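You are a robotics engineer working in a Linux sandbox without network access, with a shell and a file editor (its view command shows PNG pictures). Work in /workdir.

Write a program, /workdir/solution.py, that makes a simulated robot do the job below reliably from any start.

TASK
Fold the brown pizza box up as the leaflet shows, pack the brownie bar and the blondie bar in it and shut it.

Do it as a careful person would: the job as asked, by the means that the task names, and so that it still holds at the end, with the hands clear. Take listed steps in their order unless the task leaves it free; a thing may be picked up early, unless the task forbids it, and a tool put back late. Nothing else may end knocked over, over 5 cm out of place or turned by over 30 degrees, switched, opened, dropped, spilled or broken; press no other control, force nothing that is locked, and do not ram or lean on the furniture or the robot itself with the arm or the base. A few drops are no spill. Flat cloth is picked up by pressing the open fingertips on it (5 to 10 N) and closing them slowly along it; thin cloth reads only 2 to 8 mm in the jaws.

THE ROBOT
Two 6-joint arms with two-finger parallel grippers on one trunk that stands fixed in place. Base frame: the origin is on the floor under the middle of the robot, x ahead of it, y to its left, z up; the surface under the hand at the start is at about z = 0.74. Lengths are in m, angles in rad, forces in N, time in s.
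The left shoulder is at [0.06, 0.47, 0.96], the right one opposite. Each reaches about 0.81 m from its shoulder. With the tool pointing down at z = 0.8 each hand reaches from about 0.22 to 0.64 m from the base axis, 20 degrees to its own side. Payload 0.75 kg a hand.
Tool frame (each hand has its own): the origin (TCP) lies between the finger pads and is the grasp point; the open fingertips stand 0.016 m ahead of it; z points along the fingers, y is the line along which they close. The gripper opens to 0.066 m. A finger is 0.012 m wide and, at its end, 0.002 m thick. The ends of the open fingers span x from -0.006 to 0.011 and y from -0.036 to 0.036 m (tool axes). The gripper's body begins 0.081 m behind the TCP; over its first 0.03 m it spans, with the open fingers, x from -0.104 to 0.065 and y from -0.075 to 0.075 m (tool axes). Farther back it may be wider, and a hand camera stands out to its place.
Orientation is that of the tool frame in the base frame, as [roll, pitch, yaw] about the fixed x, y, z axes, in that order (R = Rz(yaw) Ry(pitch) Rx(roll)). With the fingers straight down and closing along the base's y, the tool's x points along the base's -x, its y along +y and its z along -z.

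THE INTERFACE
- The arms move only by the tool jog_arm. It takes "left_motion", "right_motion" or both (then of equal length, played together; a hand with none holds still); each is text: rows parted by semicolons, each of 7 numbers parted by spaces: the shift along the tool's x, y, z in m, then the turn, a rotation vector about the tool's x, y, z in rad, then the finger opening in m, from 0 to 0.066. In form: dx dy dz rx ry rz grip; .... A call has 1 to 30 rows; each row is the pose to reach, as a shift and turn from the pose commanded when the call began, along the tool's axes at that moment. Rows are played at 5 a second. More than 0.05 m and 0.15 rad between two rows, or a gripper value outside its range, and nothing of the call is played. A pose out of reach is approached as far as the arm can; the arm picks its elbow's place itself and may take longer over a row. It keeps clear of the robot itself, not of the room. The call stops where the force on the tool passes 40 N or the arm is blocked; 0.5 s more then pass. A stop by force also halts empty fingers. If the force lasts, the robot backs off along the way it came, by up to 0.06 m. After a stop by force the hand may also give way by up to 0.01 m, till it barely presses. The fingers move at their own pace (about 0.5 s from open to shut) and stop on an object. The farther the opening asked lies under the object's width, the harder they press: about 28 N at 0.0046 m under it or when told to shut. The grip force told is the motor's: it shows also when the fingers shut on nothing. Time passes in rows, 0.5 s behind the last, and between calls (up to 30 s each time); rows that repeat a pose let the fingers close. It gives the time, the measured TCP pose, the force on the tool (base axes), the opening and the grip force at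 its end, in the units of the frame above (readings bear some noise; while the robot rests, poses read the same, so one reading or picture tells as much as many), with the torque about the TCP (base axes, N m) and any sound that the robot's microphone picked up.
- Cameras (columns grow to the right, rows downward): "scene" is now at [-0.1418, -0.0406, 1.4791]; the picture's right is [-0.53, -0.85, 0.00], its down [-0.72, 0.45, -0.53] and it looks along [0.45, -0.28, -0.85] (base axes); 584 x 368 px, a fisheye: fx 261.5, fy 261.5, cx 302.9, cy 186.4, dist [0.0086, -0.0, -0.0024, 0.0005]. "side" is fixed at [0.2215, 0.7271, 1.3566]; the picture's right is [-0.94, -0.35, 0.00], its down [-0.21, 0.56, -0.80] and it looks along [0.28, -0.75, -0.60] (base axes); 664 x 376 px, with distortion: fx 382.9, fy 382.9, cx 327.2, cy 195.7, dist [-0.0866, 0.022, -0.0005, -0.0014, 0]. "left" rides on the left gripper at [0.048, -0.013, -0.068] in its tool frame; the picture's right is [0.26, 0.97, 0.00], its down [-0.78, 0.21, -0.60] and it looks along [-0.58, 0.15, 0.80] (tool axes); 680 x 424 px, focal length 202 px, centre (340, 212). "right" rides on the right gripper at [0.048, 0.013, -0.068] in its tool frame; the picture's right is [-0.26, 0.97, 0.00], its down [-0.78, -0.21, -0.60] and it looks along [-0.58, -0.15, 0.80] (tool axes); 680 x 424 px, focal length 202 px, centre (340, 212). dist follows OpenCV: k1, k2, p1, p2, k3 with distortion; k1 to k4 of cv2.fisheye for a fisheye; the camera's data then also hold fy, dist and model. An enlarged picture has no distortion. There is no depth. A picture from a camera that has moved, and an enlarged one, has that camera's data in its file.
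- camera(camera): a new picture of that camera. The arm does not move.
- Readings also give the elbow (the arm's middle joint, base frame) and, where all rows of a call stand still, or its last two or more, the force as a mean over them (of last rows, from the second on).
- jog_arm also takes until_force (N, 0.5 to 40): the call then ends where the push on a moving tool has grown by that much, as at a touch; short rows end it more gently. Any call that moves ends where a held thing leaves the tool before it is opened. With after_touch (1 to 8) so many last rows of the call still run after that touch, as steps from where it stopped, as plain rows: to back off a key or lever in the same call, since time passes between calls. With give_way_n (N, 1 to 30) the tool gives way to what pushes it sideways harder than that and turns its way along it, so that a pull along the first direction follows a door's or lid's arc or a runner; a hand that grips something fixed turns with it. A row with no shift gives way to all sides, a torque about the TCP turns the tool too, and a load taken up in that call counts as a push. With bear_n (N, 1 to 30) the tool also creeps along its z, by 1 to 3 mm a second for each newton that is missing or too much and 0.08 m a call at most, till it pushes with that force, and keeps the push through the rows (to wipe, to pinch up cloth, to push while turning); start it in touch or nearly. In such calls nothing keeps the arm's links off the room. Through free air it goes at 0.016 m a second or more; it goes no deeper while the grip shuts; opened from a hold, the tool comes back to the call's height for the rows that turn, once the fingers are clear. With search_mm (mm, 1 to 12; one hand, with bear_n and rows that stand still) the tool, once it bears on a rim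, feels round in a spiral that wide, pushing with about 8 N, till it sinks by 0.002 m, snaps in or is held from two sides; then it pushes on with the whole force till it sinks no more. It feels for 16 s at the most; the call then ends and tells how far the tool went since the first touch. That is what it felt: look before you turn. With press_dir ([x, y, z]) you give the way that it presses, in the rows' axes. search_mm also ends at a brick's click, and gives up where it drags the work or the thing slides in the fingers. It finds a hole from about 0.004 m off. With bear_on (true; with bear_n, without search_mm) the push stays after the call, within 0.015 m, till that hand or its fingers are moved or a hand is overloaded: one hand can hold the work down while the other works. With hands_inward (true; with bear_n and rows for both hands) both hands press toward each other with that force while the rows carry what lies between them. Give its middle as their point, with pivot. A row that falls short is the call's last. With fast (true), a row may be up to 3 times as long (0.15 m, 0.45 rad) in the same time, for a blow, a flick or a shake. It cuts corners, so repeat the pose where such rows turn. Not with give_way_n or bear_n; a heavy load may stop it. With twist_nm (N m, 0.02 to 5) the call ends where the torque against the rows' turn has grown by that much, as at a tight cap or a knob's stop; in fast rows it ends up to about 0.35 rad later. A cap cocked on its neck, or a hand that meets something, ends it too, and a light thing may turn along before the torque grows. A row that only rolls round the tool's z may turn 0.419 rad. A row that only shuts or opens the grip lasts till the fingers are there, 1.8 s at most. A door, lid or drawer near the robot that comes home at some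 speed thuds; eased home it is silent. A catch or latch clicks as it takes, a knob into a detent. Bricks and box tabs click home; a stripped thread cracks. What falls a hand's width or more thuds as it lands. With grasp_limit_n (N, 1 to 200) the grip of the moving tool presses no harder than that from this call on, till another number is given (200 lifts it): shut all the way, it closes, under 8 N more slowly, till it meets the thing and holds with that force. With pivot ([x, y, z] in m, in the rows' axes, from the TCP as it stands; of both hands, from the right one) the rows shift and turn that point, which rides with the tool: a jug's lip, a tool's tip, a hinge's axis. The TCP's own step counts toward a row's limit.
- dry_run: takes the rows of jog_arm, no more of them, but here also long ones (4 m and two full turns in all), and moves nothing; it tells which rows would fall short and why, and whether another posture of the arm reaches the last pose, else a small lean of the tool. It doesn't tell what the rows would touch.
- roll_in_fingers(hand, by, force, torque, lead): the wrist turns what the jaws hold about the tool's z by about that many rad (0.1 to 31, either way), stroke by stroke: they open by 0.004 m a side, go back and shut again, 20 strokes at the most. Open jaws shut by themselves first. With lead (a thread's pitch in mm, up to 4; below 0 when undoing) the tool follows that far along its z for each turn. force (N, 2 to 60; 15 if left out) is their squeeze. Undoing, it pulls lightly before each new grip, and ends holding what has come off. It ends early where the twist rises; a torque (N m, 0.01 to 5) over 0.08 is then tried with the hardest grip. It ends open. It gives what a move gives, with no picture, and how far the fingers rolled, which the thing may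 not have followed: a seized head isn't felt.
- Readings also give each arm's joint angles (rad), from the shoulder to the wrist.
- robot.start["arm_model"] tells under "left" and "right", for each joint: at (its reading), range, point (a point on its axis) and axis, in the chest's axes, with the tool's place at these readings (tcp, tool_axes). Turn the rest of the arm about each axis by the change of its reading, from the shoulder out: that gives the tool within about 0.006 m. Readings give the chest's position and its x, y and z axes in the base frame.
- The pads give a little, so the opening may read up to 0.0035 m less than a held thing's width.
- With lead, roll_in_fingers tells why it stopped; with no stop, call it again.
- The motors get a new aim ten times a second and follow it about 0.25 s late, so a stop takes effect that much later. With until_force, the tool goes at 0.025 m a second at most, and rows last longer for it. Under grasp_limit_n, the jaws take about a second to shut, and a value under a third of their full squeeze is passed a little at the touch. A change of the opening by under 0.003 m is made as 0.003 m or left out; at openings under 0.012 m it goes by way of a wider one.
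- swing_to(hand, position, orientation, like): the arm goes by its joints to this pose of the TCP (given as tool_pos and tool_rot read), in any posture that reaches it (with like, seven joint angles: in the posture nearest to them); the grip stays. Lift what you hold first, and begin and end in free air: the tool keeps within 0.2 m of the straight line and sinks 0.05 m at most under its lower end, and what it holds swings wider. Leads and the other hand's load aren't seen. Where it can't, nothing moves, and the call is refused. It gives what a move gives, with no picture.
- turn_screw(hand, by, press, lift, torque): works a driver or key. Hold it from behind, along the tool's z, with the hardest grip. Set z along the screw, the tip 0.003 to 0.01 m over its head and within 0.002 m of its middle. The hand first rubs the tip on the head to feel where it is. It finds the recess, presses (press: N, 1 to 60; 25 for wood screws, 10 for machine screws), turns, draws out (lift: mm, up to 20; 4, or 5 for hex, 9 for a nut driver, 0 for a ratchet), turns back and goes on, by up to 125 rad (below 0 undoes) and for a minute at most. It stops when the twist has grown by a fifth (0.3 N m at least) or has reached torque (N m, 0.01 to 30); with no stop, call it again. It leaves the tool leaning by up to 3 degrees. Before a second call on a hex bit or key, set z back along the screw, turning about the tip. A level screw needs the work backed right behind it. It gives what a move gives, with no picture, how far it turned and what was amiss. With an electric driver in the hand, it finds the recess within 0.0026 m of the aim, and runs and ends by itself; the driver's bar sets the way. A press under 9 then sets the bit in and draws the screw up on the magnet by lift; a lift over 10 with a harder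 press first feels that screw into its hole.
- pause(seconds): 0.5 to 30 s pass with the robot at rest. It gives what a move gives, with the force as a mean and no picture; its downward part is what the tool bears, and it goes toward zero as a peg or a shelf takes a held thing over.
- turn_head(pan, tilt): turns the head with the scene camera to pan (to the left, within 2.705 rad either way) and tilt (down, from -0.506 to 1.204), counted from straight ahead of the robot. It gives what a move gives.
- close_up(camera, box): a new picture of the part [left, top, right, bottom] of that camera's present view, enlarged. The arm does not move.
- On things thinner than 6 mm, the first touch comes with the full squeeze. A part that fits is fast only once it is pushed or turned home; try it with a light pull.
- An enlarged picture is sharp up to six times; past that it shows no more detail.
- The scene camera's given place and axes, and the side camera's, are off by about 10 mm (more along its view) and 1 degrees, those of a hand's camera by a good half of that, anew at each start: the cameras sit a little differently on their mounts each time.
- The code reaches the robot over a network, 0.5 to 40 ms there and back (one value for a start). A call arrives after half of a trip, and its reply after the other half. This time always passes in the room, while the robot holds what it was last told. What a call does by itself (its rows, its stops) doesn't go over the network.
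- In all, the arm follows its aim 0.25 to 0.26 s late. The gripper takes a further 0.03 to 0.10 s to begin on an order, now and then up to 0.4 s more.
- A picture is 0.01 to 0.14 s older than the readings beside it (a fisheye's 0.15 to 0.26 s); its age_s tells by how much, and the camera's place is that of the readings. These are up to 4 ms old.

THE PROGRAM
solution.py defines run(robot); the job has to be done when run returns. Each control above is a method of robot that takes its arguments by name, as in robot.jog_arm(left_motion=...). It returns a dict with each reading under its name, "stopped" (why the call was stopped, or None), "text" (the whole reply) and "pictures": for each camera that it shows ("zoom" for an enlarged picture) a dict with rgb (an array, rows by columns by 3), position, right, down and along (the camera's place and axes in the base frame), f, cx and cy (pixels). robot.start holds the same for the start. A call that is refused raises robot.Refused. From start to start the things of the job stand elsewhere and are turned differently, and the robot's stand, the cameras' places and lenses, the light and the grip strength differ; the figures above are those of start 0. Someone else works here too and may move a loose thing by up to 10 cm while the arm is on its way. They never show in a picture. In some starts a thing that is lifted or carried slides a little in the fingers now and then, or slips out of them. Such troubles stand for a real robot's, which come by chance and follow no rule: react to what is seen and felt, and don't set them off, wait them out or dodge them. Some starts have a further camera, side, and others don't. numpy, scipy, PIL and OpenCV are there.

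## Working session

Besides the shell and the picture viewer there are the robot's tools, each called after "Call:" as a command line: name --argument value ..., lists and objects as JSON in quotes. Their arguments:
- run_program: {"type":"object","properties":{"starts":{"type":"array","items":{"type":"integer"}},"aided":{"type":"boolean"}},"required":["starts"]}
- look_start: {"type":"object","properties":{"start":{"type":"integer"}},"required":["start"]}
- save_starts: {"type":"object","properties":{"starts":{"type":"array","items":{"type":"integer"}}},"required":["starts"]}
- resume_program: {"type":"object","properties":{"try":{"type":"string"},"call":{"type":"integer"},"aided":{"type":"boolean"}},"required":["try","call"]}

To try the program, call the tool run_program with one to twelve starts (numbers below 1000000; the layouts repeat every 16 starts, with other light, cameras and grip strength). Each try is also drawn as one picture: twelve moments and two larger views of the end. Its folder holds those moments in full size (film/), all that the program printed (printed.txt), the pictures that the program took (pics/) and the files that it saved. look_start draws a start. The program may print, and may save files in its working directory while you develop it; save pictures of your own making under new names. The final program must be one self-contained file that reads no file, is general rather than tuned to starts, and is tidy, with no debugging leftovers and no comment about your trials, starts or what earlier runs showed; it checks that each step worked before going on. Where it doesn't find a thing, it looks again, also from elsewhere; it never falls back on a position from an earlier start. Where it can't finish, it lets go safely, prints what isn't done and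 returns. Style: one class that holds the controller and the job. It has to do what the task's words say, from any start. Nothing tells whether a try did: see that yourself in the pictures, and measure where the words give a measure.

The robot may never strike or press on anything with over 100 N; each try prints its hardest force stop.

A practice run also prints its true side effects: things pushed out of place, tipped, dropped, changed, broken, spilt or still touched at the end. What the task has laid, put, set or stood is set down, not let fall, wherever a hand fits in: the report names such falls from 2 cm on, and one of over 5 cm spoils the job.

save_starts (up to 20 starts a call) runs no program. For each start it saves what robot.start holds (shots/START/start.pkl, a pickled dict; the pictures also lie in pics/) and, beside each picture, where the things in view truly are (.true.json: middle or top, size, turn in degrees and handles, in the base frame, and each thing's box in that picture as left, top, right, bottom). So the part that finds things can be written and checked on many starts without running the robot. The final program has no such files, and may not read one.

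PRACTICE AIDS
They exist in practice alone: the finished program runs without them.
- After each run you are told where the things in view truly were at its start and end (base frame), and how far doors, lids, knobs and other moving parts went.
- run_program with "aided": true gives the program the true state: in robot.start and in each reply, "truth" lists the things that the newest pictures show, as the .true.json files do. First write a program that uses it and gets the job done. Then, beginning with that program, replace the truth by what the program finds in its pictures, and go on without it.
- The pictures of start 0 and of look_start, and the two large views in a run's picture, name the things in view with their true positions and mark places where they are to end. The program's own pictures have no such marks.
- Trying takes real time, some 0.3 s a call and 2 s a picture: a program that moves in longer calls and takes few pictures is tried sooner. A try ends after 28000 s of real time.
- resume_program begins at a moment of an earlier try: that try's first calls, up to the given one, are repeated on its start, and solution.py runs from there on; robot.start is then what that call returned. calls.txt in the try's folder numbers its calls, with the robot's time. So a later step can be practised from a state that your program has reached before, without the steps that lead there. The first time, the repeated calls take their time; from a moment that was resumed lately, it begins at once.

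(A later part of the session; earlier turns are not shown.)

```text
truly, parts that move: brown pizza box right back ear turns from 90 (shut) to 0 (open) degrees: 0 at the start, -10.1 to 152.1 on the way, 89.8 at the end; brown pizza box back wall turns from 90 (shut) to 0 (open) degrees: -0 at the start, -0.9 to 90.5 on the way, 90.2 at the end; brown pizza box right lid wing turns from 90 (shut) to 0 (open) degrees: 0 at the start, 0 to 152.8 on the way, 91.2 at the end; brown pizza box right side turns from 90 (shut) to 0 (open) degrees: 0 at the start, 0 to 142.7 on the way, 89.4 at the end; brown pizza box lid turns from 90 (shut) to 0 (open) degrees: 0 at the start, -4 to 91 on the way, 91 at the end; brown pizza box left front ear turns from 90 (shut) to 0 (open) degrees: -0 at the start, -12.2 to 134.5 on the way, 89.6 at the end; brown pizza box left back ear turns from 90 (shut) to 0 (open) degrees: 0 at the start, -12.2 to 149.3 on the way, 89.8 at the end; brown pizza box wall top turns from 90 (shut) to 0 (open) degrees: -0 at the start, -1.1 to 89.9 on the way, 87.4 at the end
0 setbacks

start 90: the program ran to its end; ended at 772 s after 311 calls; force stops 1, the hardest at 40 N; side effects: none; picture: runs/071_start90/film.png
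truly, at the start (base frame, m): brown pizza box middle [0.317, -0.01, 0.741], turned 7.0 degrees; brownie bar middle [0.31, -0.298, 0.75], turned 15.0 degrees; brown pizza box inside top [0.317, -0.009, 0.742], turned 7.0 degrees; blondie bar middle [0.525, -0.291, 0.75], turned -6.0 degrees; brown pizza box left side middle [0.201, -0.024, 0.741], turned to 0.0 degrees (shut 90.0, open 0.0); brown pizza box front wall middle [0.332, -0.13, 0.741], turned to -0.0 degrees (shut 90.0, open 0.0); brown pizza box back wall middle [0.303, 0.11, 0.741], turned to -0.0 degrees (shut 90.0, open 0.0); brown pizza box left front ear middle [0.216, -0.145, 0.741], turned to -0.0 degrees (shut 90.0, open 0.0); brown pizza box left back ear middle [0.187, 0.095, 0.741], turned to 0.0 degrees (shut 90.0, open 0.0); brown pizza box right side middle [0.433, 0.004, 0.741], turned to 0.0 degrees (shut 90.0, open 0.0); brown pizza box wall top middle [0.335, -0.158, 0.741], turned to -0.0 degrees (shut 90.0, open 0.0); brown pizza box inner wall middle [0.339, -0.186, 0.741], turned to -0.0 degrees (shut 90.0, open 0.0); brown pizza box right front ear middle [0.448, -0.116, 0.741], turned to -0.0 degrees (shut 90.0, open 0.0); brown pizza box right back ear middle [0.419, 0.123, 0.741], turned to 0.0 degrees (shut 90.0, open 0.0); brown pizza box lid middle [0.289, 0.226, 0.741], turned to 0.0 degrees (shut 90.0, open 0.0); brown pizza box left lid wing middle [0.18, 0.217, 0.741], turned to 0.0 degrees (shut 90.0, open 0.0)
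truly, at the end (base frame, m): brown pizza box middle [0.397, -0.008, 0.741], turned 8.0 degrees; brownie bar middle [0.31, -0.298, 0.75], turned 15.0 degrees; brown pizza box inside top [0.397, -0.007, 0.742], turned 8.0 degrees; blondie bar middle [0.525, -0.291, 0.75], turned -6.0 degrees; brown pizza box lid flap middle [0.347, 0.339, 0.741], turned to 0.4 degrees (shut 90.0, open 0.0); brown pizza box lid middle [0.363, 0.227, 0.741], turned to -0.0 degrees (shut 90.0, open 0.0); brown pizza box left lid wing middle [0.256, 0.216, 0.741], turned to 0.5 degrees (shut 90.0, open 0.0); brown pizza box inner wall middle [0.412, -0.114, 0.802], turned to 66.9 degrees (shut 90.0, open 0.0); brown pizza box wall top middle [0.415, -0.134, 0.785], turned to 24.1 degrees (shut 90.0, open 0.0); brown pizza box right lid wing middle [0.47, 0.246, 0.741], turned to 0.3 degrees (shut 90.0, open 0.0); brown pizza box left front ear middle [0.345, -0.113, 0.771], turned to 81.0 degrees (shut 90.0, open 0.0); brown pizza box left back ear middle [0.286, 0.097, 0.766], turned to -0.1 degrees (shut 90.0, open 0.0); brown pizza box front wall middle [0.413, -0.118, 0.762], turned to 52.3 degrees (shut 90.0, open 0.0); brown pizza box back wall middle [0.38, 0.111, 0.741], turned to 0.0 degrees (shut 90.0, open 0.0); brown pizza box right back ear middle [0.473, 0.124, 0.767], turned to 0.3 degrees (shut 90.0, open 0.0); brown pizza box right front ear middle [0.475, -0.094, 0.77], turned to 83.0 degrees (shut 90.0, open 0.0)
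truly, parts that move: brown pizza box left side turns from 90 (shut) to 0 (open) degrees: 0 at the start, 0 to 140.1 on the way, 80.8 at the end; brown pizza box front wall turns from 90 (shut) to 0 (open) degrees: -0 at the start, -0.2 to 94.1 on the way, 52.3 at the end; brown pizza box back wall turns from 90 (shut) to 0 (open) degrees: -0 at the start, -0.1 to 1.9 on the way, 0 at the end; brown pizza box left front ear turns from 90 (shut) to 0 (open) degrees: -0 at the start, -5 to 134.1 on the way, 81 at the end; brown pizza box left back ear turns from 90 (shut) to 0 (open) degrees: 0 at the start, -5 to 0.2 on the way, -0.1 at the end; brown pizza box right side turns from 90 (shut) to 0 (open) degrees: 0 at the start, 0 to 144.5 on the way, 83.5 at the end; brown pizza box wall top turns from 90 (shut) to 0 (open) degrees: -0 at the start, -0 to 49.3 on the way, 24.1 at the end; brown pizza box inner wall turns from 90 (shut) to 0 (open) degrees: -0 at the start, -0 to 124.2 on the way, 66.9 at the end
5 setbacks Not done (the inner wall did not come down): locking the front wall, folding the back ears in, raising the back wall, folding the wings and the flap in, packing the bars, shutting the lid

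start 91: the program ran to its end; ended at 875 s after 413 calls; force stops 1, the hardest at 40 N; side effects: none; picture: runs/071_start91/film.png
truly, at the start (base frame, m): brown pizza box middle [0.37, 0.022, 0.741], turned -6.0 degrees; brownie bar middle [0.351, -0.347, 0.75], turned -5.0 degrees; brown pizza box inside top [0.37, 0.023, 0.742], turned -6.0 degrees; blondie bar middle [0.547, -0.322, 0.75], turned 31.0 degrees; brown pizza box left side middle [0.253, 0.035, 0.741], turned to 0.0 degrees (shut 90.0, open 0.0); brown pizza box back wall middle [0.383, 0.142, 0.741], turned to -0.0 degrees (shut 90.0, open 0.0); brown pizza box left back ear middle [0.267, 0.154, 0.741], turned to 0.0 degrees (shut 90.0, open 0.0); brown pizza box front wall middle [0.357, -0.098, 0.741], turned to -0.0 degrees (shut 90.0, open 0.0); brown pizza box right side middle [0.486, 0.009, 0.741], turned to 0.0 degrees (shut 90.0, open 0.0); brown pizza box left front ear middle [0.241, -0.086, 0.741], turned to -0.0 degrees (shut 90.0, open 0.0); brown pizza box wall top middle [0.354, -0.126, 0.741], turned to -0.0 degrees (shut 90.0, open 0.0); brown pizza box right back ear middle [0.499, 0.129, 0.741], turned to 0.0 degrees (shut 90.0, open 0.0); brown pizza box inner wall middle [0.351, -0.154, 0.741], turned to -0.0 degrees (shut 90.0, open 0.0); brown pizza box right front ear middle [0.473, -0.111, 0.741], turned to -0.0 degrees (shut 90.0, open 0.0); brown pizza box lid middle [0.395, 0.258, 0.741], turned to 0.0 degrees (shut 90.0, open 0.0); brown pizza box left lid wing middle [0.288, 0.274, 0.741], turned to 0.0 degrees (shut 90.0, open 0.0)
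truly, at the end (base frame, m): brown pizza box middle [0.409, -0.049, 0.741], turned 11.0 degrees; brownie bar middle [0.408, -0.006, 0.752], turned 11.0 degrees; brown pizza box inside top [0.408, -0.048, 0.742], turned 11.0 degrees; blondie bar middle [0.421, -0.078, 0.752], turned 12.0 degrees; brown pizza box left front ear middle [0.366, -0.152, 0.767], turned to 89.6 degrees (shut 90.0, open 0.0); brown pizza box wall top middle [0.427, -0.14, 0.793], turned to 87.5 degrees (shut 90.0, open 0.0); brown pizza box front wall middle [0.427, -0.142, 0.767], turned to 89.5 degrees (shut 90.0, open 0.0); brown pizza box inner wall middle [0.426, -0.137, 0.768], turned to 91.7 degrees (shut 90.0, open 0.0); brown pizza box lid flap middle [0.426, -0.134, 0.767], turned to 89.4 degrees (shut 90.0, open 0.0); brown pizza box left lid wing middle [0.323, -0.066, 0.77], turned to 91.1 degrees (shut 90.0, open 0.0); brown pizza box left side middle [0.319, -0.067, 0.767], turned to 89.4 degrees (shut 90.0, open 0.0); brown pizza box right front ear middle [0.488, -0.127, 0.767], turned to 89.6 degrees (shut 90.0, open 0.0); brown pizza box lid middle [0.408, -0.046, 0.791], turned to 90.9 degrees (shut 90.0, open 0.0); brown pizza box back wall middle [0.39, 0.044, 0.767], turned to 90.3 degrees (shut 90.0, open 0.0); brown pizza box left back ear middle [0.328, 0.029, 0.767], turned to 89.8 degrees (shut 90.0, open 0.0); brown pizza box right back ear middle [0.453, 0.054, 0.767], turned to 89.8 degrees (shut 90.0, open 0.0)
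truly, parts that move: brown pizza box left side turns from 90 (shut) to 0 (open) degrees: 0 at the start, 0 to 143.9 on the way, 89.4 at the end; brown pizza box back wall turns from 90 (shut) to 0 (open) degrees: -0 at the start, -2.1 to 90.5 on the way, 90.3 at the end; brown pizza box left back ear turns from 90 (shut) to 0 (open) degrees: 0 at the start, -7.6 to 149 on the way, 89.8 at the end; brown pizza box front wall turns from 90 (shut) to 0 (open) degrees: -0 at the start, -0.2 to 90.5 on the way, 89.5 at the end; brown pizza box right side turns from 90 (shut) to 0 (open) degrees: 0 at the start, 0 to 140.7 on the way, 89.2 at the end; brown pizza box left front ear turns from 90 (shut) to 0 (open) degrees: -0 at the start, -7 to 134.3 on the way, 89.6 at the end; brown pizza box wall top turns from 90 (shut) to 0 (open) degrees: -0 at the start, -0 to 89.8 on the way, 87.5 at the end; brown pizza box right back ear turns from 90 (shut) to 0 (open) degrees: 0 at the start, -6.1 to 152 on the way, 89.8 at the end
1 setbacks

start 92: the program ran to its end; ended at 839 s after 394 calls; force stops 0; side effects: none; picture: runs/071_start92/film.png
truly, at the start (base frame, m): brown pizza box middle [0.38, 0.007, 0.741], turned 20.0 degrees; brownie bar middle [0.341, -0.297, 0.75], turned 18.0 degrees; brown pizza box inside top [0.379, 0.008, 0.742], turned 20.0 degrees; blondie bar middle [0.564, -0.325, 0.75], turned -41.0 degrees; brown pizza box inner wall middle [0.439, -0.16, 0.741], turned to -0.0 degrees (shut 90.0, open 0.0); brown pizza box left side middle [0.269, -0.033, 0.741], turned to 0.0 degrees (shut 90.0, open 0.0); brown pizza box left back ear middle [0.229, 0.08, 0.741], turned to 0.0 degrees (shut 90.0, open 0.0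); brown pizza box left front ear middle [0.311, -0.147, 0.741], turned to -0.0 degrees (shut 90.0, open 0.0); brown pizza box wall top middle [0.43, -0.134, 0.741], turned to -0.0 degrees (shut 90.0, open 0.0); brown pizza box back wall middle [0.339, 0.12, 0.741], turned to -0.0 degrees (shut 90.0, open 0.0); brown pizza box front wall middle [0.42, -0.107, 0.741], turned to -0.0 degrees (shut 90.0, open 0.0); brown pizza box right side middle [0.49, 0.046, 0.741], turned to 0.0 degrees (shut 90.0, open 0.0); brown pizza box left lid wing middle [0.196, 0.198, 0.741], turned to 0.0 degrees (shut 90.0, open 0.0); brown pizza box right back ear middle [0.449, 0.159, 0.741], turned to 0.0 degrees (shut 90.0, open 0.0); brown pizza box lid middle [0.3, 0.23, 0.741], turned to 0.0 degrees (shut 90.0, open 0.0); brown pizza box right front ear middle [0.53, -0.068, 0.741], turned to -0.0 degrees (shut 90.0, open 0.0)
truly, at the end (base frame, m): brown pizza box middle [0.411, -0.043, 0.741], turned 10.0 degrees; brownie bar middle [0.406, -0.002, 0.752], turned 10.0 degrees; brown pizza box inside top [0.411, -0.041, 0.742], turned 10.0 degrees; brown pizza box left front ear middle [0.366, -0.144, 0.767], turned to 89.6 degrees (shut 90.0, open 0.0); brown pizza box wall top middle [0.427, -0.134, 0.793], turned to 87.5 degrees (shut 90.0, open 0.0); brown pizza box front wall middle [0.427, -0.136, 0.767], turned to 89.5 degrees (shut 90.0, open 0.0); brown pizza box inner wall middle [0.426, -0.131, 0.768], turned to 91.7 degrees (shut 90.0, open 0.0); brown pizza box lid flap middle [0.426, -0.129, 0.768], turned to 89.6 degrees (shut 90.0, open 0.0); brown pizza box right front ear middle [0.488, -0.123, 0.767], turned to 89.6 degrees (shut 90.0, open 0.0); brown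 pizza box left lid wing middle [0.325, -0.058, 0.77], turned to 90.8 degrees (shut 90.0, open 0.0); brown pizza box left side middle [0.321, -0.058, 0.767], turned to 89.4 degrees (shut 90.0, open 0.0); brown pizza box lid middle [0.41, -0.039, 0.791], turned to 90.7 degrees (shut 90.0, open 0.0); brown pizza box back wall middle [0.395, 0.051, 0.767], turned to 90.3 degrees (shut 90.0, open 0.0); brown pizza box left back ear middle [0.333, 0.037, 0.767], turned to 89.8 degrees (shut 90.0, open 0.0); brown pizza box right back ear middle [0.458, 0.059, 0.767], turned to 89.8 degrees (shut 90.0, open 0.0); brown pizza box right lid wing middle [0.497, -0.028, 0.77], turned to 91.3 degrees (shut 90.0, open 0.0)
truly, parts that move: brown pizza box inner wall turns from 90 (shut) to 0 (open) degrees: -0 at the start, -0.1 to 125.5 on the way, 91.7 at the end; brown pizza box left side turns from 90 (shut) to 0 (open) degrees: 0 at the start, 0 to 141.1 on the way, 89.4 at the end; brown pizza box left back ear turns from 90 (shut) to 0 (open) degrees: 0 at the start, -6.9 to 149.3 on the way, 89.8 at the end; brown pizza box left front ear turns from 90 (shut) to 0 (open) degrees: -0 at the start, -7 to 134.5 on the way, 89.6 at the end; brown pizza box wall top turns from 90 (shut) to 0 (open) degrees: -0 at the start, -0 to 90.5 on the way, 87.5 at the end; brown pizza box back wall turns from 90 (shut) to 0 (open) degrees: -0 at the start, -0.4 to 90.5 on the way, 90.3 at the end; brown pizza box front wall turns from 90 (shut) to 0 (open) degrees: -0 at the start, -0.2 to 90.6 on the way, 89.5 at the end; brown pizza box right side turns from 90 (shut) to 0 (open) degrees: 0 at the start, 0 to 145.1 on the way, 89.2 at the end
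0 setbacks

start 93: the program ran to its end; ended at 805 s after 379 calls; force stops 0; side effects: none; picture: runs/071_start93/film.png
truly, at the start (base frame, m): brown pizza box middle [0.4, 0.031, 0.741], turned -12.0 degrees; brownie bar middle [0.351, -0.344, 0.75], turned -17.0 degrees; brown pizza box inside top [0.401, 0.032, 0.742], turned -12.0 degrees; blondie bar middle [0.551, -0.327, 0.75], turned -21.0 degrees; brown pizza box left side middle [0.286, 0.056, 0.741], turned to 0.0 degrees (shut 90.0, open 0.0); brown pizza box left front ear middle [0.261, -0.063, 0.741], turned to -0.0 degrees (shut 90.0, open 0.0); brown pizza box front wall middle [0.375, -0.087, 0.741], turned to -0.0 degrees (shut 90.0, open 0.0); brown pizza box left back ear middle [0.312, 0.173, 0.741], turned to 0.0 degrees (shut 90.0, open 0.0); brown pizza box wall top middle [0.369, -0.115, 0.741], turned to -0.0 degrees (shut 90.0, open 0.0); brown pizza box inner wall middle [0.363, -0.142, 0.741], turned to -0.0 degrees (shut 90.0, open 0.0); brown pizza box back wall middle [0.426, 0.149, 0.741], turned to -0.0 degrees (shut 90.0, open 0.0); brown pizza box right side middle [0.515, 0.006, 0.741], turned to 0.0 degrees (shut 90.0, open 0.0); brown pizza box right front ear middle [0.489, -0.112, 0.741], turned to -0.0 degrees (shut 90.0, open 0.0); brown pizza box right back ear middle [0.54, 0.123, 0.741], turned to 0.0 degrees (shut 90.0, open 0.0); brown pizza box left lid wing middle [0.346, 0.29, 0.741], turned to 0.0 degrees (shut 90.0, open 0.0); brown pizza box lid middle [0.451, 0.263, 0.741], turned to 0.0 degrees (shut 90.0, open 0.0)
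truly, at the end (base frame, m): brown pizza box middle [0.415, -0.043, 0.741], turned 9.0 degrees; brownie bar middle [0.417, -0.001, 0.752], turned 9.0 degrees; brown pizza box inside top [0.415, -0.042, 0.742], turned 9.0 degrees; blondie bar middle [0.42, -0.075, 0.752], turned 9.0 degrees; brown pizza box left front ear middle [0.368, -0.144, 0.767], turned to 89.6 degrees (shut 90.0, open 0.0); brown pizza box wall top middle [0.429, -0.134, 0.793], turned to 87.8 degrees (shut 90.0, open 0.0); brown pizza box front wall middle [0.43, -0.137, 0.767], turned to 89.5 degrees (shut 90.0, open 0.0); brown pizza box inner wall middle [0.429, -0.132, 0.768], turned to 91.4 degrees (shut 90.0, open 0.0); brown pizza box lid flap middle [0.428, -0.129, 0.768], turned to 88.2 degrees (shut 90.0, open 0.0); brown pizza box right front ear middle [0.49, -0.125, 0.767], turned to 89.6 degrees (shut 90.0, open 0.0); brown pizza box left lid wing middle [0.329, -0.056, 0.771], turned to 91.3 degrees (shut 90.0, open 0.0); brown pizza box left side middle [0.325, -0.057, 0.767], turned to 89.3 degrees (shut 90.0, open 0.0); brown pizza box lid middle [0.414, -0.039, 0.792], turned to 91.9 degrees (shut 90.0, open 0.0); brown pizza box back wall middle [0.4, 0.051, 0.767], turned to 89.0 degrees (shut 90.0, open 0.0); brown pizza box left back ear middle [0.338, 0.038, 0.767], turned to 89.5 degrees (shut 90.0, open 0.0); brown pizza box right back ear middle [0.463, 0.058, 0.767], turned to 89.5 degrees (shut 90.0, open 0.0)
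truly, parts that move: brown pizza box left side turns from 90 (shut) to 0 (open) degrees: 0 at the start, 0 to 142.9 on the way, 89.3 at the end; brown pizza box left front ear turns from 90 (shut) to 0 (open) degrees: -0 at the start, -10.6 to 134.5 on the way, 89.6 at the end; brown pizza box front wall turns from 90 (shut) to 0 (open) degrees: -0 at the start, -0.1 to 90.5 on the way, 89.5 at the end; brown pizza box left back ear turns from 90 (shut) to 0 (open) degrees: 0 at the start, -10.5 to 149.2 on the way, 89.5 at the end; brown pizza box wall top turns from 90 (shut) to 0 (open) degrees: -0 at the start, -0 to 89.9 on the way, 87.8 at the end; brown pizza box inner wall turns from 90 (shut) to 0 (open) degrees: -0 at the start, -0 to 125.2 on the way, 91.4 at the end; brown pizza box back wall turns from 90 (shut) to 0 (open) degrees: -0 at the start, -1 to 90.5 on the way, 89 at the end; brown pizza box right side turns from 90 (shut) to 0 (open) degrees: 0 at the start, 0 to 143.1 on the way, 89.5 at the end
0 setbacks

start 94: the program ran to its end; ended at 964 s after 471 calls; force stops 0; side effects: none; picture: runs/071_start94/film.png
truly, at the start (base frame, m): brown pizza box middle [0.31, 0.174, 0.741], turned 39.0 degrees; brownie bar middle [0.471, -0.059, 0.75], turned 56.0 degrees; brown pizza box inside top [0.31, 0.175, 0.742], turned 39.0 degrees; blondie bar middle [0.6, 0.16, 0.75], turned 66.0 degrees; brown pizza box left front ear middle [0.297, 0.006, 0.741], turned to -0.0 degrees (shut 90.0, open 0.0); brown pizza box inner wall middle [0.423, 0.037, 0.741], turned to -0.0 degrees (shut 90.0, open 0.0); brown pizza box wall top middle [0.405, 0.058, 0.741], turned to -0.0 degrees (shut 90.0, open 0.0); brown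 pizza box front wall middle [0.387, 0.08, 0.741], turned to -0.0 degrees (shut 90.0, open 0.0); brown pizza box left side middle [0.22, 0.1, 0.741], turned to 0.0 degrees (shut 90.0, open 0.0); brown pizza box right side middle [0.401, 0.248, 0.741], turned to 0.0 degrees (shut 90.0, open 0.0); brown pizza box right back ear middle [0.325, 0.341, 0.741], turned to 0.0 degrees (shut 90.0, open 0.0); brown pizza box right front ear middle [0.478, 0.154, 0.741], turned to -0.0 degrees (shut 90.0, open 0.0); brown pizza box back wall middle [0.234, 0.267, 0.741], turned to -0.0 degrees (shut 90.0, open 0.0); leaflet middle [0.569, 0.463, 0.873], turned -43.0 degrees; brown pizza box right lid wing middle [0.241, 0.429, 0.741], turned to 0.0 degrees (shut 90.0, open 0.0); brown pizza box left back ear middle [0.144, 0.193, 0.741], turned to 0.0 degrees (shut 90.0, open 0.0)
truly, at the end (base frame, m): brown pizza box middle [0.407, -0.045, 0.741], turned 9.0 degrees; brownie bar middle [0.423, -0.073, 0.752], turned 9.0 degrees; brown pizza box inside top [0.407, -0.044, 0.742], turned 9.0 degrees; blondie bar middle [0.4, -0.002, 0.752], turned -171.0 degrees; brown pizza box wall top middle [0.421, -0.137, 0.793], turned to 85.8 degrees (shut 90.0, open 0.0); brown pizza box left front ear middle [0.359, -0.146, 0.767], turned to 89.6 degrees (shut 90.0, open 0.0); brown pizza box front wall middle [0.421, -0.139, 0.767], turned to 89.5 degrees (shut 90.0, open 0.0); brown pizza box inner wall middle [0.42, -0.134, 0.768], turned to 93.4 degrees (shut 90.0, open 0.0); brown pizza box lid flap middle [0.42, -0.131, 0.769], turned to 89.7 degrees (shut 90.0, open 0.0); leaflet middle [0.569, 0.463, 0.873], turned -43.0 degrees; brown pizza box right front ear middle [0.482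, -0.127, 0.767], turned to 89.6 degrees (shut 90.0, open 0.0); brown pizza box left lid wing middle [0.321, -0.058, 0.771], turned to 91.5 degrees (shut 90.0, open 0.0); brown pizza box left side middle [0.317, -0.059, 0.767], turned to 89.2 degrees (shut 90.0, open 0.0); brown pizza box lid middle [0.407, -0.042, 0.792], turned to 90.5 degrees (shut 90.0, open 0.0); brown pizza box back wall middle [0.393, 0.048, 0.767], turned to 90.1 degrees (shut 90.0, open 0.0); brown pizza box left back ear middle [0.33, 0.037, 0.767], turned to 89.7 degrees (shut 90.0, open 0.0)
truly, parts that move: brown pizza box left front ear turns from 90 (shut) to 0 (open) degrees: -0 at the start, -7.3 to 134.6 on the way, 89.6 at the end; brown pizza box inner wall turns from 90 (shut) to 0 (open) degrees: -0 at the start, -0.2 to 126.1 on the way, 93.4 at the end; brown pizza box wall top turns from 90 (shut) to 0 (open) degrees: -0 at the start, -0.6 to 88.2 on the way, 85.8 at the end; brown pizza box front wall turns from 90 (shut) to 0 (open) degrees: -0 at the start, -0.2 to 90.5 on the way, 89.5 at the end; brown pizza box left side turns from 90 (shut) to 0 (open) degrees: 0 at the start, 0 to 143.1 on the way, 89.2 at the end; brown pizza box right side turns from 90 (shut) to 0 (open) degrees: 0 at the start, 0 to 140.6 on the way, 89.2 at the end; brown pizza box right back ear turns from 90 (shut) to 0 (open) degrees: 0 at the start, -5.8 to 152 on the way, 89.7 at the end; brown pizza box right front ear turns from 90 (shut) to 0 (open) degrees: -0 at the start, -5.8 to 135.3 on the way, 89.6 at the end
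0 setbacks

start 95: the program ran to its end; ended at 813 s after 380 calls; force stops 0; side effects: none; picture: runs/071_start95/film.png
truly, at the start (base frame, m): brown pizza box middle [0.461, 0.014, 0.741], turned 12.0 degrees; brownie bar middle [0.366, -0.29, 0.75], turned 5.0 degrees; brown pizza box inside top [0.46, 0.015, 0.742], turned 12.0 degrees; blondie bar middle [0.652, -0.264, 0.75], turned 9.0 degrees; brown pizza box left back ear middle [0.321, 0.106, 0.741], turned to 0.0 degrees (shut 90.0, open 0.0); brown pizza box left side middle [0.346, -0.011, 0.741], turned to 0.0 degrees (shut 90.0, open 0.0); brown pizza box back wall middle [0.435, 0.132, 0.741], turned to -0.0 degrees (shut 90.0, open 0.0); brown pizza box left lid wing middle [0.303, 0.227, 0.741], turned to 0.0 degrees (shut 90.0, open 0.0); brown pizza box lid middle [0.41, 0.246, 0.741], turned to 0.0 degrees (shut 90.0, open 0.0); brown pizza box left front ear middle [0.372, -0.13, 0.741], turned to -0.0 degrees (shut 90.0, open 0.0); brown pizza box right back ear middle [0.549, 0.156, 0.741], turned to 0.0 degrees (shut 90.0, open 0.0); brown pizza box front wall middle [0.486, -0.104, 0.741], turned to -0.0 degrees (shut 90.0, open 0.0); brown pizza box right side middle [0.575, 0.039, 0.741], turned to 0.0 degrees (shut 90.0, open 0.0); brown pizza box wall top middle [0.492, -0.132, 0.741], turned to -0.0 degrees (shut 90.0, open 0.0); brown pizza box inner wall middle [0.498, -0.159, 0.741], turned to -0.0 degrees (shut 90.0, open 0.0); brown pizza box right lid wing middle [0.515, 0.273, 0.741], turned to 0.0 degrees (shut 90.0, open 0.0)
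truly, at the end (base frame, m): brown pizza box middle [0.415, -0.044, 0.741], turned 10.0 degrees; brownie bar middle [0.413, -0.002, 0.752], turned 10.0 degrees; brown pizza box inside top [0.415, -0.043, 0.742], turned 10.0 degrees; blondie bar middle [0.42, -0.075, 0.752], turned 10.0 degrees; brown pizza box left front ear middle [0.37, -0.146, 0.767], turned to 89.6 degrees (shut 90.0, open 0.0); brown pizza box wall top middle [0.431, -0.136, 0.793], turned to 87.8 degrees (shut 90.0, open 0.0); brown pizza box front wall middle [0.432, -0.138, 0.767], turned to 89.5 degrees (shut 90.0, open 0.0); brown pizza box inner wall middle [0.431, -0.133, 0.768], turned to 91.4 degrees (shut 90.0, open 0.0); brown pizza box lid flap middle [0.43, -0.13, 0.767], turned to 89.0 degrees (shut 90.0, open 0.0); brown pizza box right front ear middle [0.492, -0.125, 0.767], turned to 89.6 degrees (shut 90.0, open 0.0); brown pizza box left lid wing middle [0.33, -0.059, 0.77], turned to 91.4 degrees (shut 90.0, open 0.0); brown pizza box left side middle [0.325, -0.06, 0.767], turned to 89.4 degrees (shut 90.0, open 0.0); brown pizza box lid middle [0.415, -0.041, 0.791], turned to 91.2 degrees (shut 90.0, open 0.0); brown pizza box back wall middle [0.399, 0.049, 0.767], turned to 89.9 degrees (shut 90.0, open 0.0); brown pizza box left back ear middle [0.337, 0.036, 0.767], turned to 89.6 degrees (shut 90.0, open 0.0); brown pizza box right back ear middle [0.462, 0.057, 0.767], turned to 89.6 degrees (shut 90.0, open 0.0)
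truly, parts that move: brown pizza box left back ear turns from 90 (shut) to 0 (open) degrees: 0 at the start, -11.3 to 149.1 on the way, 89.6 at the end; brown pizza box left side turns from 90 (shut) to 0 (open) degrees: 0 at the start, 0 to 143.3 on the way, 89.4 at the end; brown pizza box back wall turns from 90 (shut) to 0 (open) degrees: -0 at the start, -0.9 to 90.5 on the way, 89.9 at the end; brown pizza box left lid wing turns from 90 (shut) to 0 (open) degrees: 0 at the start, 0 to 153.2 on the way, 91.4 at the end; brown pizza box lid turns from 90 (shut) to 0 (open) degrees: 0 at the start, -6.3 to 91.2 on the way, 91.2 at the end; brown pizza box left front ear turns from 90 (shut) to 0 (open) degrees: -0 at the start, -11.4 to 134.6 on the way, 89.6 at the end; brown pizza box right back ear turns from 90 (shut) to 0 (open) degrees: 0 at the start, -9.1 to 152 on the way, 89.6 at the end; brown pizza box front wall turns from 90 (shut) to 0 (open) degrees: -0 at the start, -0.1 to 93.6 on the way, 89.5 at the end
0 setbacks

start 96: the program ran to its end; ended at 812 s after 389 calls; force stops 0; side effects: none; picture: runs/071_start96/film.png
truly, at the start (base frame, m): brown pizza box middle [0.379, -0.023, 0.741], turned 23.0 degrees; brownie bar middle [0.297, -0.291, 0.75], turned 17.0 degrees; brown pizza box inside top [0.379, -0.022, 0.742], turned 23.0 degrees; blondie bar middle [0.534, -0.29, 0.75], turned 3.0 degrees; brown pizza box back wall middle [0.331, 0.088, 0.741], turned to -0.0 degrees (shut 90.0, open 0.0); brown pizza box left back ear middle [0.225, 0.041, 0.741], turned to 0.0 degrees (shut 90.0, open 0.0); brown pizza box left side middle [0.272, -0.069, 0.741], turned to 0.0 degrees (shut 90.0, open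 0.0); brown pizza box right back ear middle [0.439, 0.133, 0.741], turned to 0.0 degrees (shut 90.0, open 0.0); brown pizza box right side middle [0.487, 0.023, 0.741], turned to 0.0 degrees (shut 90.0, open 0.0); brown pizza box lid middle [0.285, 0.195, 0.741], turned to 0.0 degrees (shut 90.0, open 0.0); brown pizza box front wall middle [0.427, -0.134, 0.741], turned to -0.0 degrees (shut 90.0, open 0.0); brown pizza box left front ear middle [0.32, -0.181, 0.741], turned to -0.0 degrees (shut 90.0, open 0.0); brown pizza box inner wall middle [0.449, -0.186, 0.741], turned to -0.0 degrees (shut 90.0, open 0.0); brown pizza box left lid wing middle [0.184, 0.156, 0.741], turned to 0.0 degrees (shut 90.0, open 0.0); brown pizza box wall top middle [0.438, -0.16, 0.741], turned to -0.0 degrees (shut 90.0, open 0.0); brown pizza box right lid wing middle [0.383, 0.242, 0.741], turned to 0.0 degrees (shut 90.0, open 0.0)
truly, at the end (base frame, m): brown pizza box middle [0.407, -0.042, 0.741], turned 10.0 degrees; brownie bar middle [0.408, 0.002, 0.752], turned 9.0 degrees; brown pizza box inside top [0.407, -0.041, 0.742], turned 10.0 degrees; blondie bar middle [0.414, -0.074, 0.752], turned 9.0 degrees; brown pizza box left front ear middle [0.362, -0.143, 0.767], turned to 89.6 degrees (shut 90.0, open 0.0); brown pizza box wall top middle [0.423, -0.133, 0.793], turned to 86.8 degrees (shut 90.0, open 0.0); brown pizza box front wall middle [0.423, -0.135, 0.767], turned to 89.5 degrees (shut 90.0, open 0.0); brown pizza box lid flap middle [0.422, -0.128, 0.77], turned to 90.1 degrees (shut 90.0, open 0.0); brown pizza box inner wall middle [0.422, -0.13, 0.768], turned to 92.4 degrees (shut 90.0, open 0.0); brown pizza box right front ear middle [0.484,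 -0.122, 0.767], turned to 89.6 degrees (shut 90.0, open 0.0); brown pizza box left lid wing middle [0.322, -0.057, 0.771], turned to 91.0 degrees (shut 90.0, open 0.0); brown pizza box left side middle [0.317, -0.057, 0.767], turned to 89.2 degrees (shut 90.0, open 0.0); brown pizza box lid middle [0.407, -0.039, 0.792], turned to 90.1 degrees (shut 90.0, open 0.0); brown pizza box back wall middle [0.392, 0.051, 0.767], turned to 90.3 degrees (shut 90.0, open 0.0); brown pizza box left back ear middle [0.329, 0.038, 0.767], turned to 89.8 degrees (shut 90.0, open 0.0); brown pizza box right back ear middle [0.455, 0.06, 0.767], turned to 89.8 degrees (shut 90.0, open 0.0)
truly, parts that move: brown pizza box back wall turns from 90 (shut) to 0 (open) degrees: -0 at the start, -0.4 to 90.5 on the way, 90.3 at the end; brown pizza box left back ear turns from 90 (shut) to 0 (open) degrees: 0 at the start, -11.3 to 148.1 on the way, 89.8 at the end; brown pizza box left side turns from 90 (shut) to 0 (open) degrees: 0 at the start, 0 to 143.2 on the way, 89.2 at the end; brown pizza box right back ear turns from 90 (shut) to 0 (open) degrees: 0 at the start, -14.8 to 150.9 on the way, 89.8 at the end; brown pizza box right side turns from 90 (shut) to 0 (open) degrees: 0 at the start, 0 to 145.2 on the way, 89.2 at the end; brown pizza box lid turns from 90 (shut) to 0 (open) degrees: 0 at the start, -2.9 to 90.1 on the way, 90.1 at the end; brown pizza box front wall turns from 90 (shut) to 0 (open) degrees: -0 at the start, -0.2 to 90.5 on the way, 89.5 at the end; brown pizza box left front ear turns from 90 (shut) to 0 (open) degrees: -0 at the start, -11.3 to 134.6 on the way, 89.6 at the end
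0 setbacks

start 97: the program ran to its end; ended at 826 s after 389 calls; force stops 0; side effects: none; picture: runs/071_start97/film.png
truly, at the start (base frame, m): brown pizza box middle [0.434, 0.038, 0.741], turned 12.0 degrees; brownie bar middle [0.328, -0.312, 0.75], turned 1.0 degrees; brown pizza box inside top [0.434, 0.039, 0.742], turned 12.0 degrees; blondie bar middle [0.521, -0.363, 0.75], turned 18.0 degrees; brown pizza box left side middle [0.319, 0.014, 0.741], turned to 0.0 degrees (shut 90.0, open 0.0); brown pizza box left front ear middle [0.345, -0.105, 0.741], turned to -0.0 degrees (shut 90.0, open 0.0); brown pizza box left back ear middle [0.295, 0.131, 0.741], turned to 0.0 degrees (shut 90.0, open 0.0); brown pizza box front wall middle [0.459, -0.08, 0.741], turned to -0.0 degrees (shut 90.0, open 0.0); brown pizza box back wall middle [0.409, 0.156, 0.741], turned to -0.0 degrees (shut 90.0, open 0.0); brown pizza box wall top middle [0.465, -0.108, 0.741], turned to -0.0 degrees (shut 90.0, open 0.0); brown pizza box inner wall middle [0.471, -0.135, 0.741], turned to -0.0 degrees (shut 90.0, open 0.0); brown pizza box left lid wing middle [0.278, 0.252, 0.741], turned to 0.0 degrees (shut 90.0, open 0.0); brown pizza box right side middle [0.548, 0.063, 0.741], turned to 0.0 degrees (shut 90.0, open 0.0); brown pizza box lid middle [0.384, 0.271, 0.741], turned to 0.0 degrees (shut 90.0, open 0.0); brown pizza box right front ear middle [0.573, -0.056, 0.741], turned to -0.0 degrees (shut 90.0, open 0.0); brown pizza box right back ear middle [0.523, 0.18, 0.741], turned to 0.0 degrees (shut 90.0, open 0.0)
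truly, at the end (base frame, m): brown pizza box middle [0.42, -0.044, 0.741], turned 9.0 degrees; brownie bar middle [0.414, -0.002, 0.752], turned 10.0 degrees; brown pizza box inside top [0.42, -0.043, 0.742], turned 9.0 degrees; blondie bar middle [0.423, -0.075, 0.752], turned 10.0 degrees; brown pizza box wall top middle [0.434, -0.135, 0.793], turned to 87.3 degrees (shut 90.0, open 0.0); brown pizza box left front ear middle [0.373, -0.145, 0.767], turned to 89.6 degrees (shut 90.0, open 0.0); brown pizza box front wall middle [0.435, -0.138, 0.767], turned to 89.5 degrees (shut 90.0, open 0.0); brown pizza box inner wall middle [0.434, -0.133, 0.768], turned to 91.9 degrees (shut 90.0, open 0.0); brown pizza box lid flap middle [0.433, -0.129, 0.765], turned to 86.0 degrees (shut 90.0, open 0.0); brown pizza box right front ear middle [0.495, -0.126, 0.767], turned to 89.6 degrees (shut 90.0, open 0.0); brown pizza box left side middle [0.33, -0.058, 0.767], turned to 89.5 degrees (shut 90.0, open 0.0); brown pizza box left lid wing middle [0.334, -0.055, 0.769], turned to 91.4 degrees (shut 90.0, open 0.0); brown pizza box lid middle [0.419, -0.039, 0.79], turned to 93.9 degrees (shut 90.0, open 0.0); brown pizza box back wall middle [0.405, 0.05, 0.767], turned to 87.9 degrees (shut 90.0, open 0.0); brown pizza box left back ear middle [0.343, 0.038, 0.767], turned to 89.5 degrees (shut 90.0, open 0.0); brown pizza box right back ear middle [0.468, 0.057, 0.767], turned to 89.6 degrees (shut 90.0, open 0.0)
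truly, parts that move: brown pizza box left side turns from 90 (shut) to 0 (open) degrees: 0 at the start, 0 to 143.1 on the way, 89.5 at the end; brown pizza box left front ear turns from 90 (shut) to 0 (open) degrees: -0 at the start, -11.8 to 135.2 on the way, 89.6 at the end; brown pizza box left back ear turns from 90 (shut) to 0 (open) degrees: 0 at the start, -11.8 to 149.5 on the way, 89.5 at the end; brown pizza box front wall turns from 90 (shut) to 0 (open) degrees: -0 at the start, -0.2 to 92.1 on the way, 89.5 at the end; brown pizza box back wall turns from 90 (shut) to 0 (open) degrees: -0 at the start, -0.3 to 90.5 on the way, 87.9 at the end; brown pizza box wall top turns from 90 (shut) to 0 (open) degrees: -0 at the start, -0 to 90.2 on the way, 87.3 at the end; brown pizza box inner wall turns from 90 (shut) to 0 (open) degrees: -0 at the start, -0 to 125.9 on the way, 91.9 at the end; brown pizza box left lid wing turns from 90 (shut) to 0 (open) degrees: 0 at the start, 0 to 153.2 on the way, 91.4 at the end
0 setbacks

start 99: the program ran to its end; ended at 985 s after 480 calls; force stops 0; side effects: none; picture: runs/071_start99/film.png
truly, at the start (base frame, m): brown pizza box middle [0.314, 0.155, 0.741], turned 40.0 degrees; brownie bar middle [0.482, -0.091, 0.75], turned 43.0 degrees; brown pizza box inside top [0.313, 0.156, 0.742], turned 40.0 degrees; blondie bar middle [0.623, -0.092, 0.75], turned 31.0 degrees; brown pizza box right side middle [0.404, 0.23, 0.741], turned to 0.0 degrees (shut 90.0, open 0.0); brown pizza box right front ear middle [0.482, 0.137, 0.741], turned to -0.0 degrees (shut 90.0, open 0.0); brown pizza box front wall middle [0.392, 0.063, 0.741], turned to -0.0 degrees (shut 90.0,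 open 0.0); brown pizza box right back ear middle [0.326, 0.322, 0.741], turned to 0.0 degrees (shut 90.0, open 0.0); brown pizza box wall top middle [0.41, 0.041, 0.741], turned to -0.0 degrees (shut 90.0, open 0.0); brown pizza box back wall middle [0.236, 0.248, 0.741], turned to -0.0 degrees (shut 90.0, open 0.0); brown pizza box inner wall middle [0.428, 0.019, 0.741], turned to -0.0 degrees (shut 90.0, open 0.0); brown pizza box left side middle [0.224, 0.08, 0.741], turned to 0.0 degrees (shut 90.0, open 0.0); brown pizza box left front ear middle [0.303, -0.013, 0.741], turned to -0.0 degrees (shut 90.0, open 0.0); brown pizza box left back ear middle [0.147, 0.172, 0.741], turned to 0.0 degrees (shut 90.0, open 0.0); brown pizza box right lid wing middle [0.242, 0.41, 0.741], turned to 0.0 degrees (shut 90.0, open 0.0); brown pizza box lid middle [0.161, 0.337, 0.741], turned to 0.0 degrees (shut 90.0, open 0.0)
truly, at the end (base frame, m): brown pizza box middle [0.41, -0.038, 0.741], turned 10.0 degrees; brownie bar middle [0.417, 0.003, 0.752], turned 9.0 degrees; brown pizza box inside top [0.41, -0.037, 0.742], turned 10.0 degrees; blondie bar middle [0.424, -0.069, 0.752], turned 9.0 degrees; brown pizza box left front ear middle [0.365, -0.14, 0.767], turned to 89.6 degrees (shut 90.0, open 0.0); brown pizza box wall top middle [0.426, -0.129, 0.793], turned to 87.3 degrees (shut 90.0, open 0.0); brown pizza box front wall middle [0.426, -0.132, 0.767], turned to 89.5 degrees (shut 90.0, open 0.0); brown pizza box lid flap middle [0.425, -0.123, 0.771], turned to 87.5 degrees (shut 90.0, open 0.0); brown pizza box inner wall middle [0.426, -0.126, 0.768], turned to 91.9 degrees (shut 90.0, open 0.0); leaflet middle [0.553, 0.503, 0.873], turned -55.0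 degrees; brown pizza box right front ear middle [0.487, -0.119, 0.767], turned to 89.6 degrees (shut 90.0, open 0.0); brown pizza box left lid wing middle [0.324, -0.051, 0.772], turned to 91.4 degrees (shut 90.0, open 0.0); brown pizza box left side middle [0.32, -0.054, 0.767], turned to 89.3 degrees (shut 90.0, open 0.0); brown pizza box lid middle [0.409, -0.033, 0.793], turned to 92.3 degrees (shut 90.0, open 0.0); brown pizza box back wall middle [0.394, 0.056, 0.767], turned to 87.7 degrees (shut 90.0, open 0.0); brown pizza box left back ear middle [0.332, 0.042, 0.767], turned to 89.5 degrees (shut 90.0, open 0.0)
truly, parts that move: brown pizza box right side turns from 90 (shut) to 0 (open) degrees: 0 at the start, 0 to 139.8 on the way, 89.3 at the end; brown pizza box right front ear turns from 90 (shut) to 0 (open) degrees: -0 at the start, -4.8 to 134.7 on the way, 89.6 at the end; brown pizza box front wall turns from 90 (shut) to 0 (open) degrees: -0 at the start, -0.2 to 90.5 on the way, 89.5 at the end; brown pizza box right back ear turns from 90 (shut) to 0 (open) degrees: 0 at the start, -4.8 to 153.1 on the way, 89.5 at the end; brown pizza box wall top turns from 90 (shut) to 0 (open) degrees: -0 at the start, -1.4 to 90.6 on the way, 87.3 at the end; brown pizza box back wall turns from 90 (shut) to 0 (open) degrees: -0 at the start, -0.5 to 90.5 on the way, 87.7 at the end; brown pizza box inner wall turns from 90 (shut) to 0 (open) degrees: -0 at the start, -0 to 125.6 on the way, 91.9 at the end; brown pizza box left side turns from 90 (shut) to 0 (open) degrees: 0 at the start, 0 to 141.9 on the way, 89.3 at the end
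0 setbacks
```

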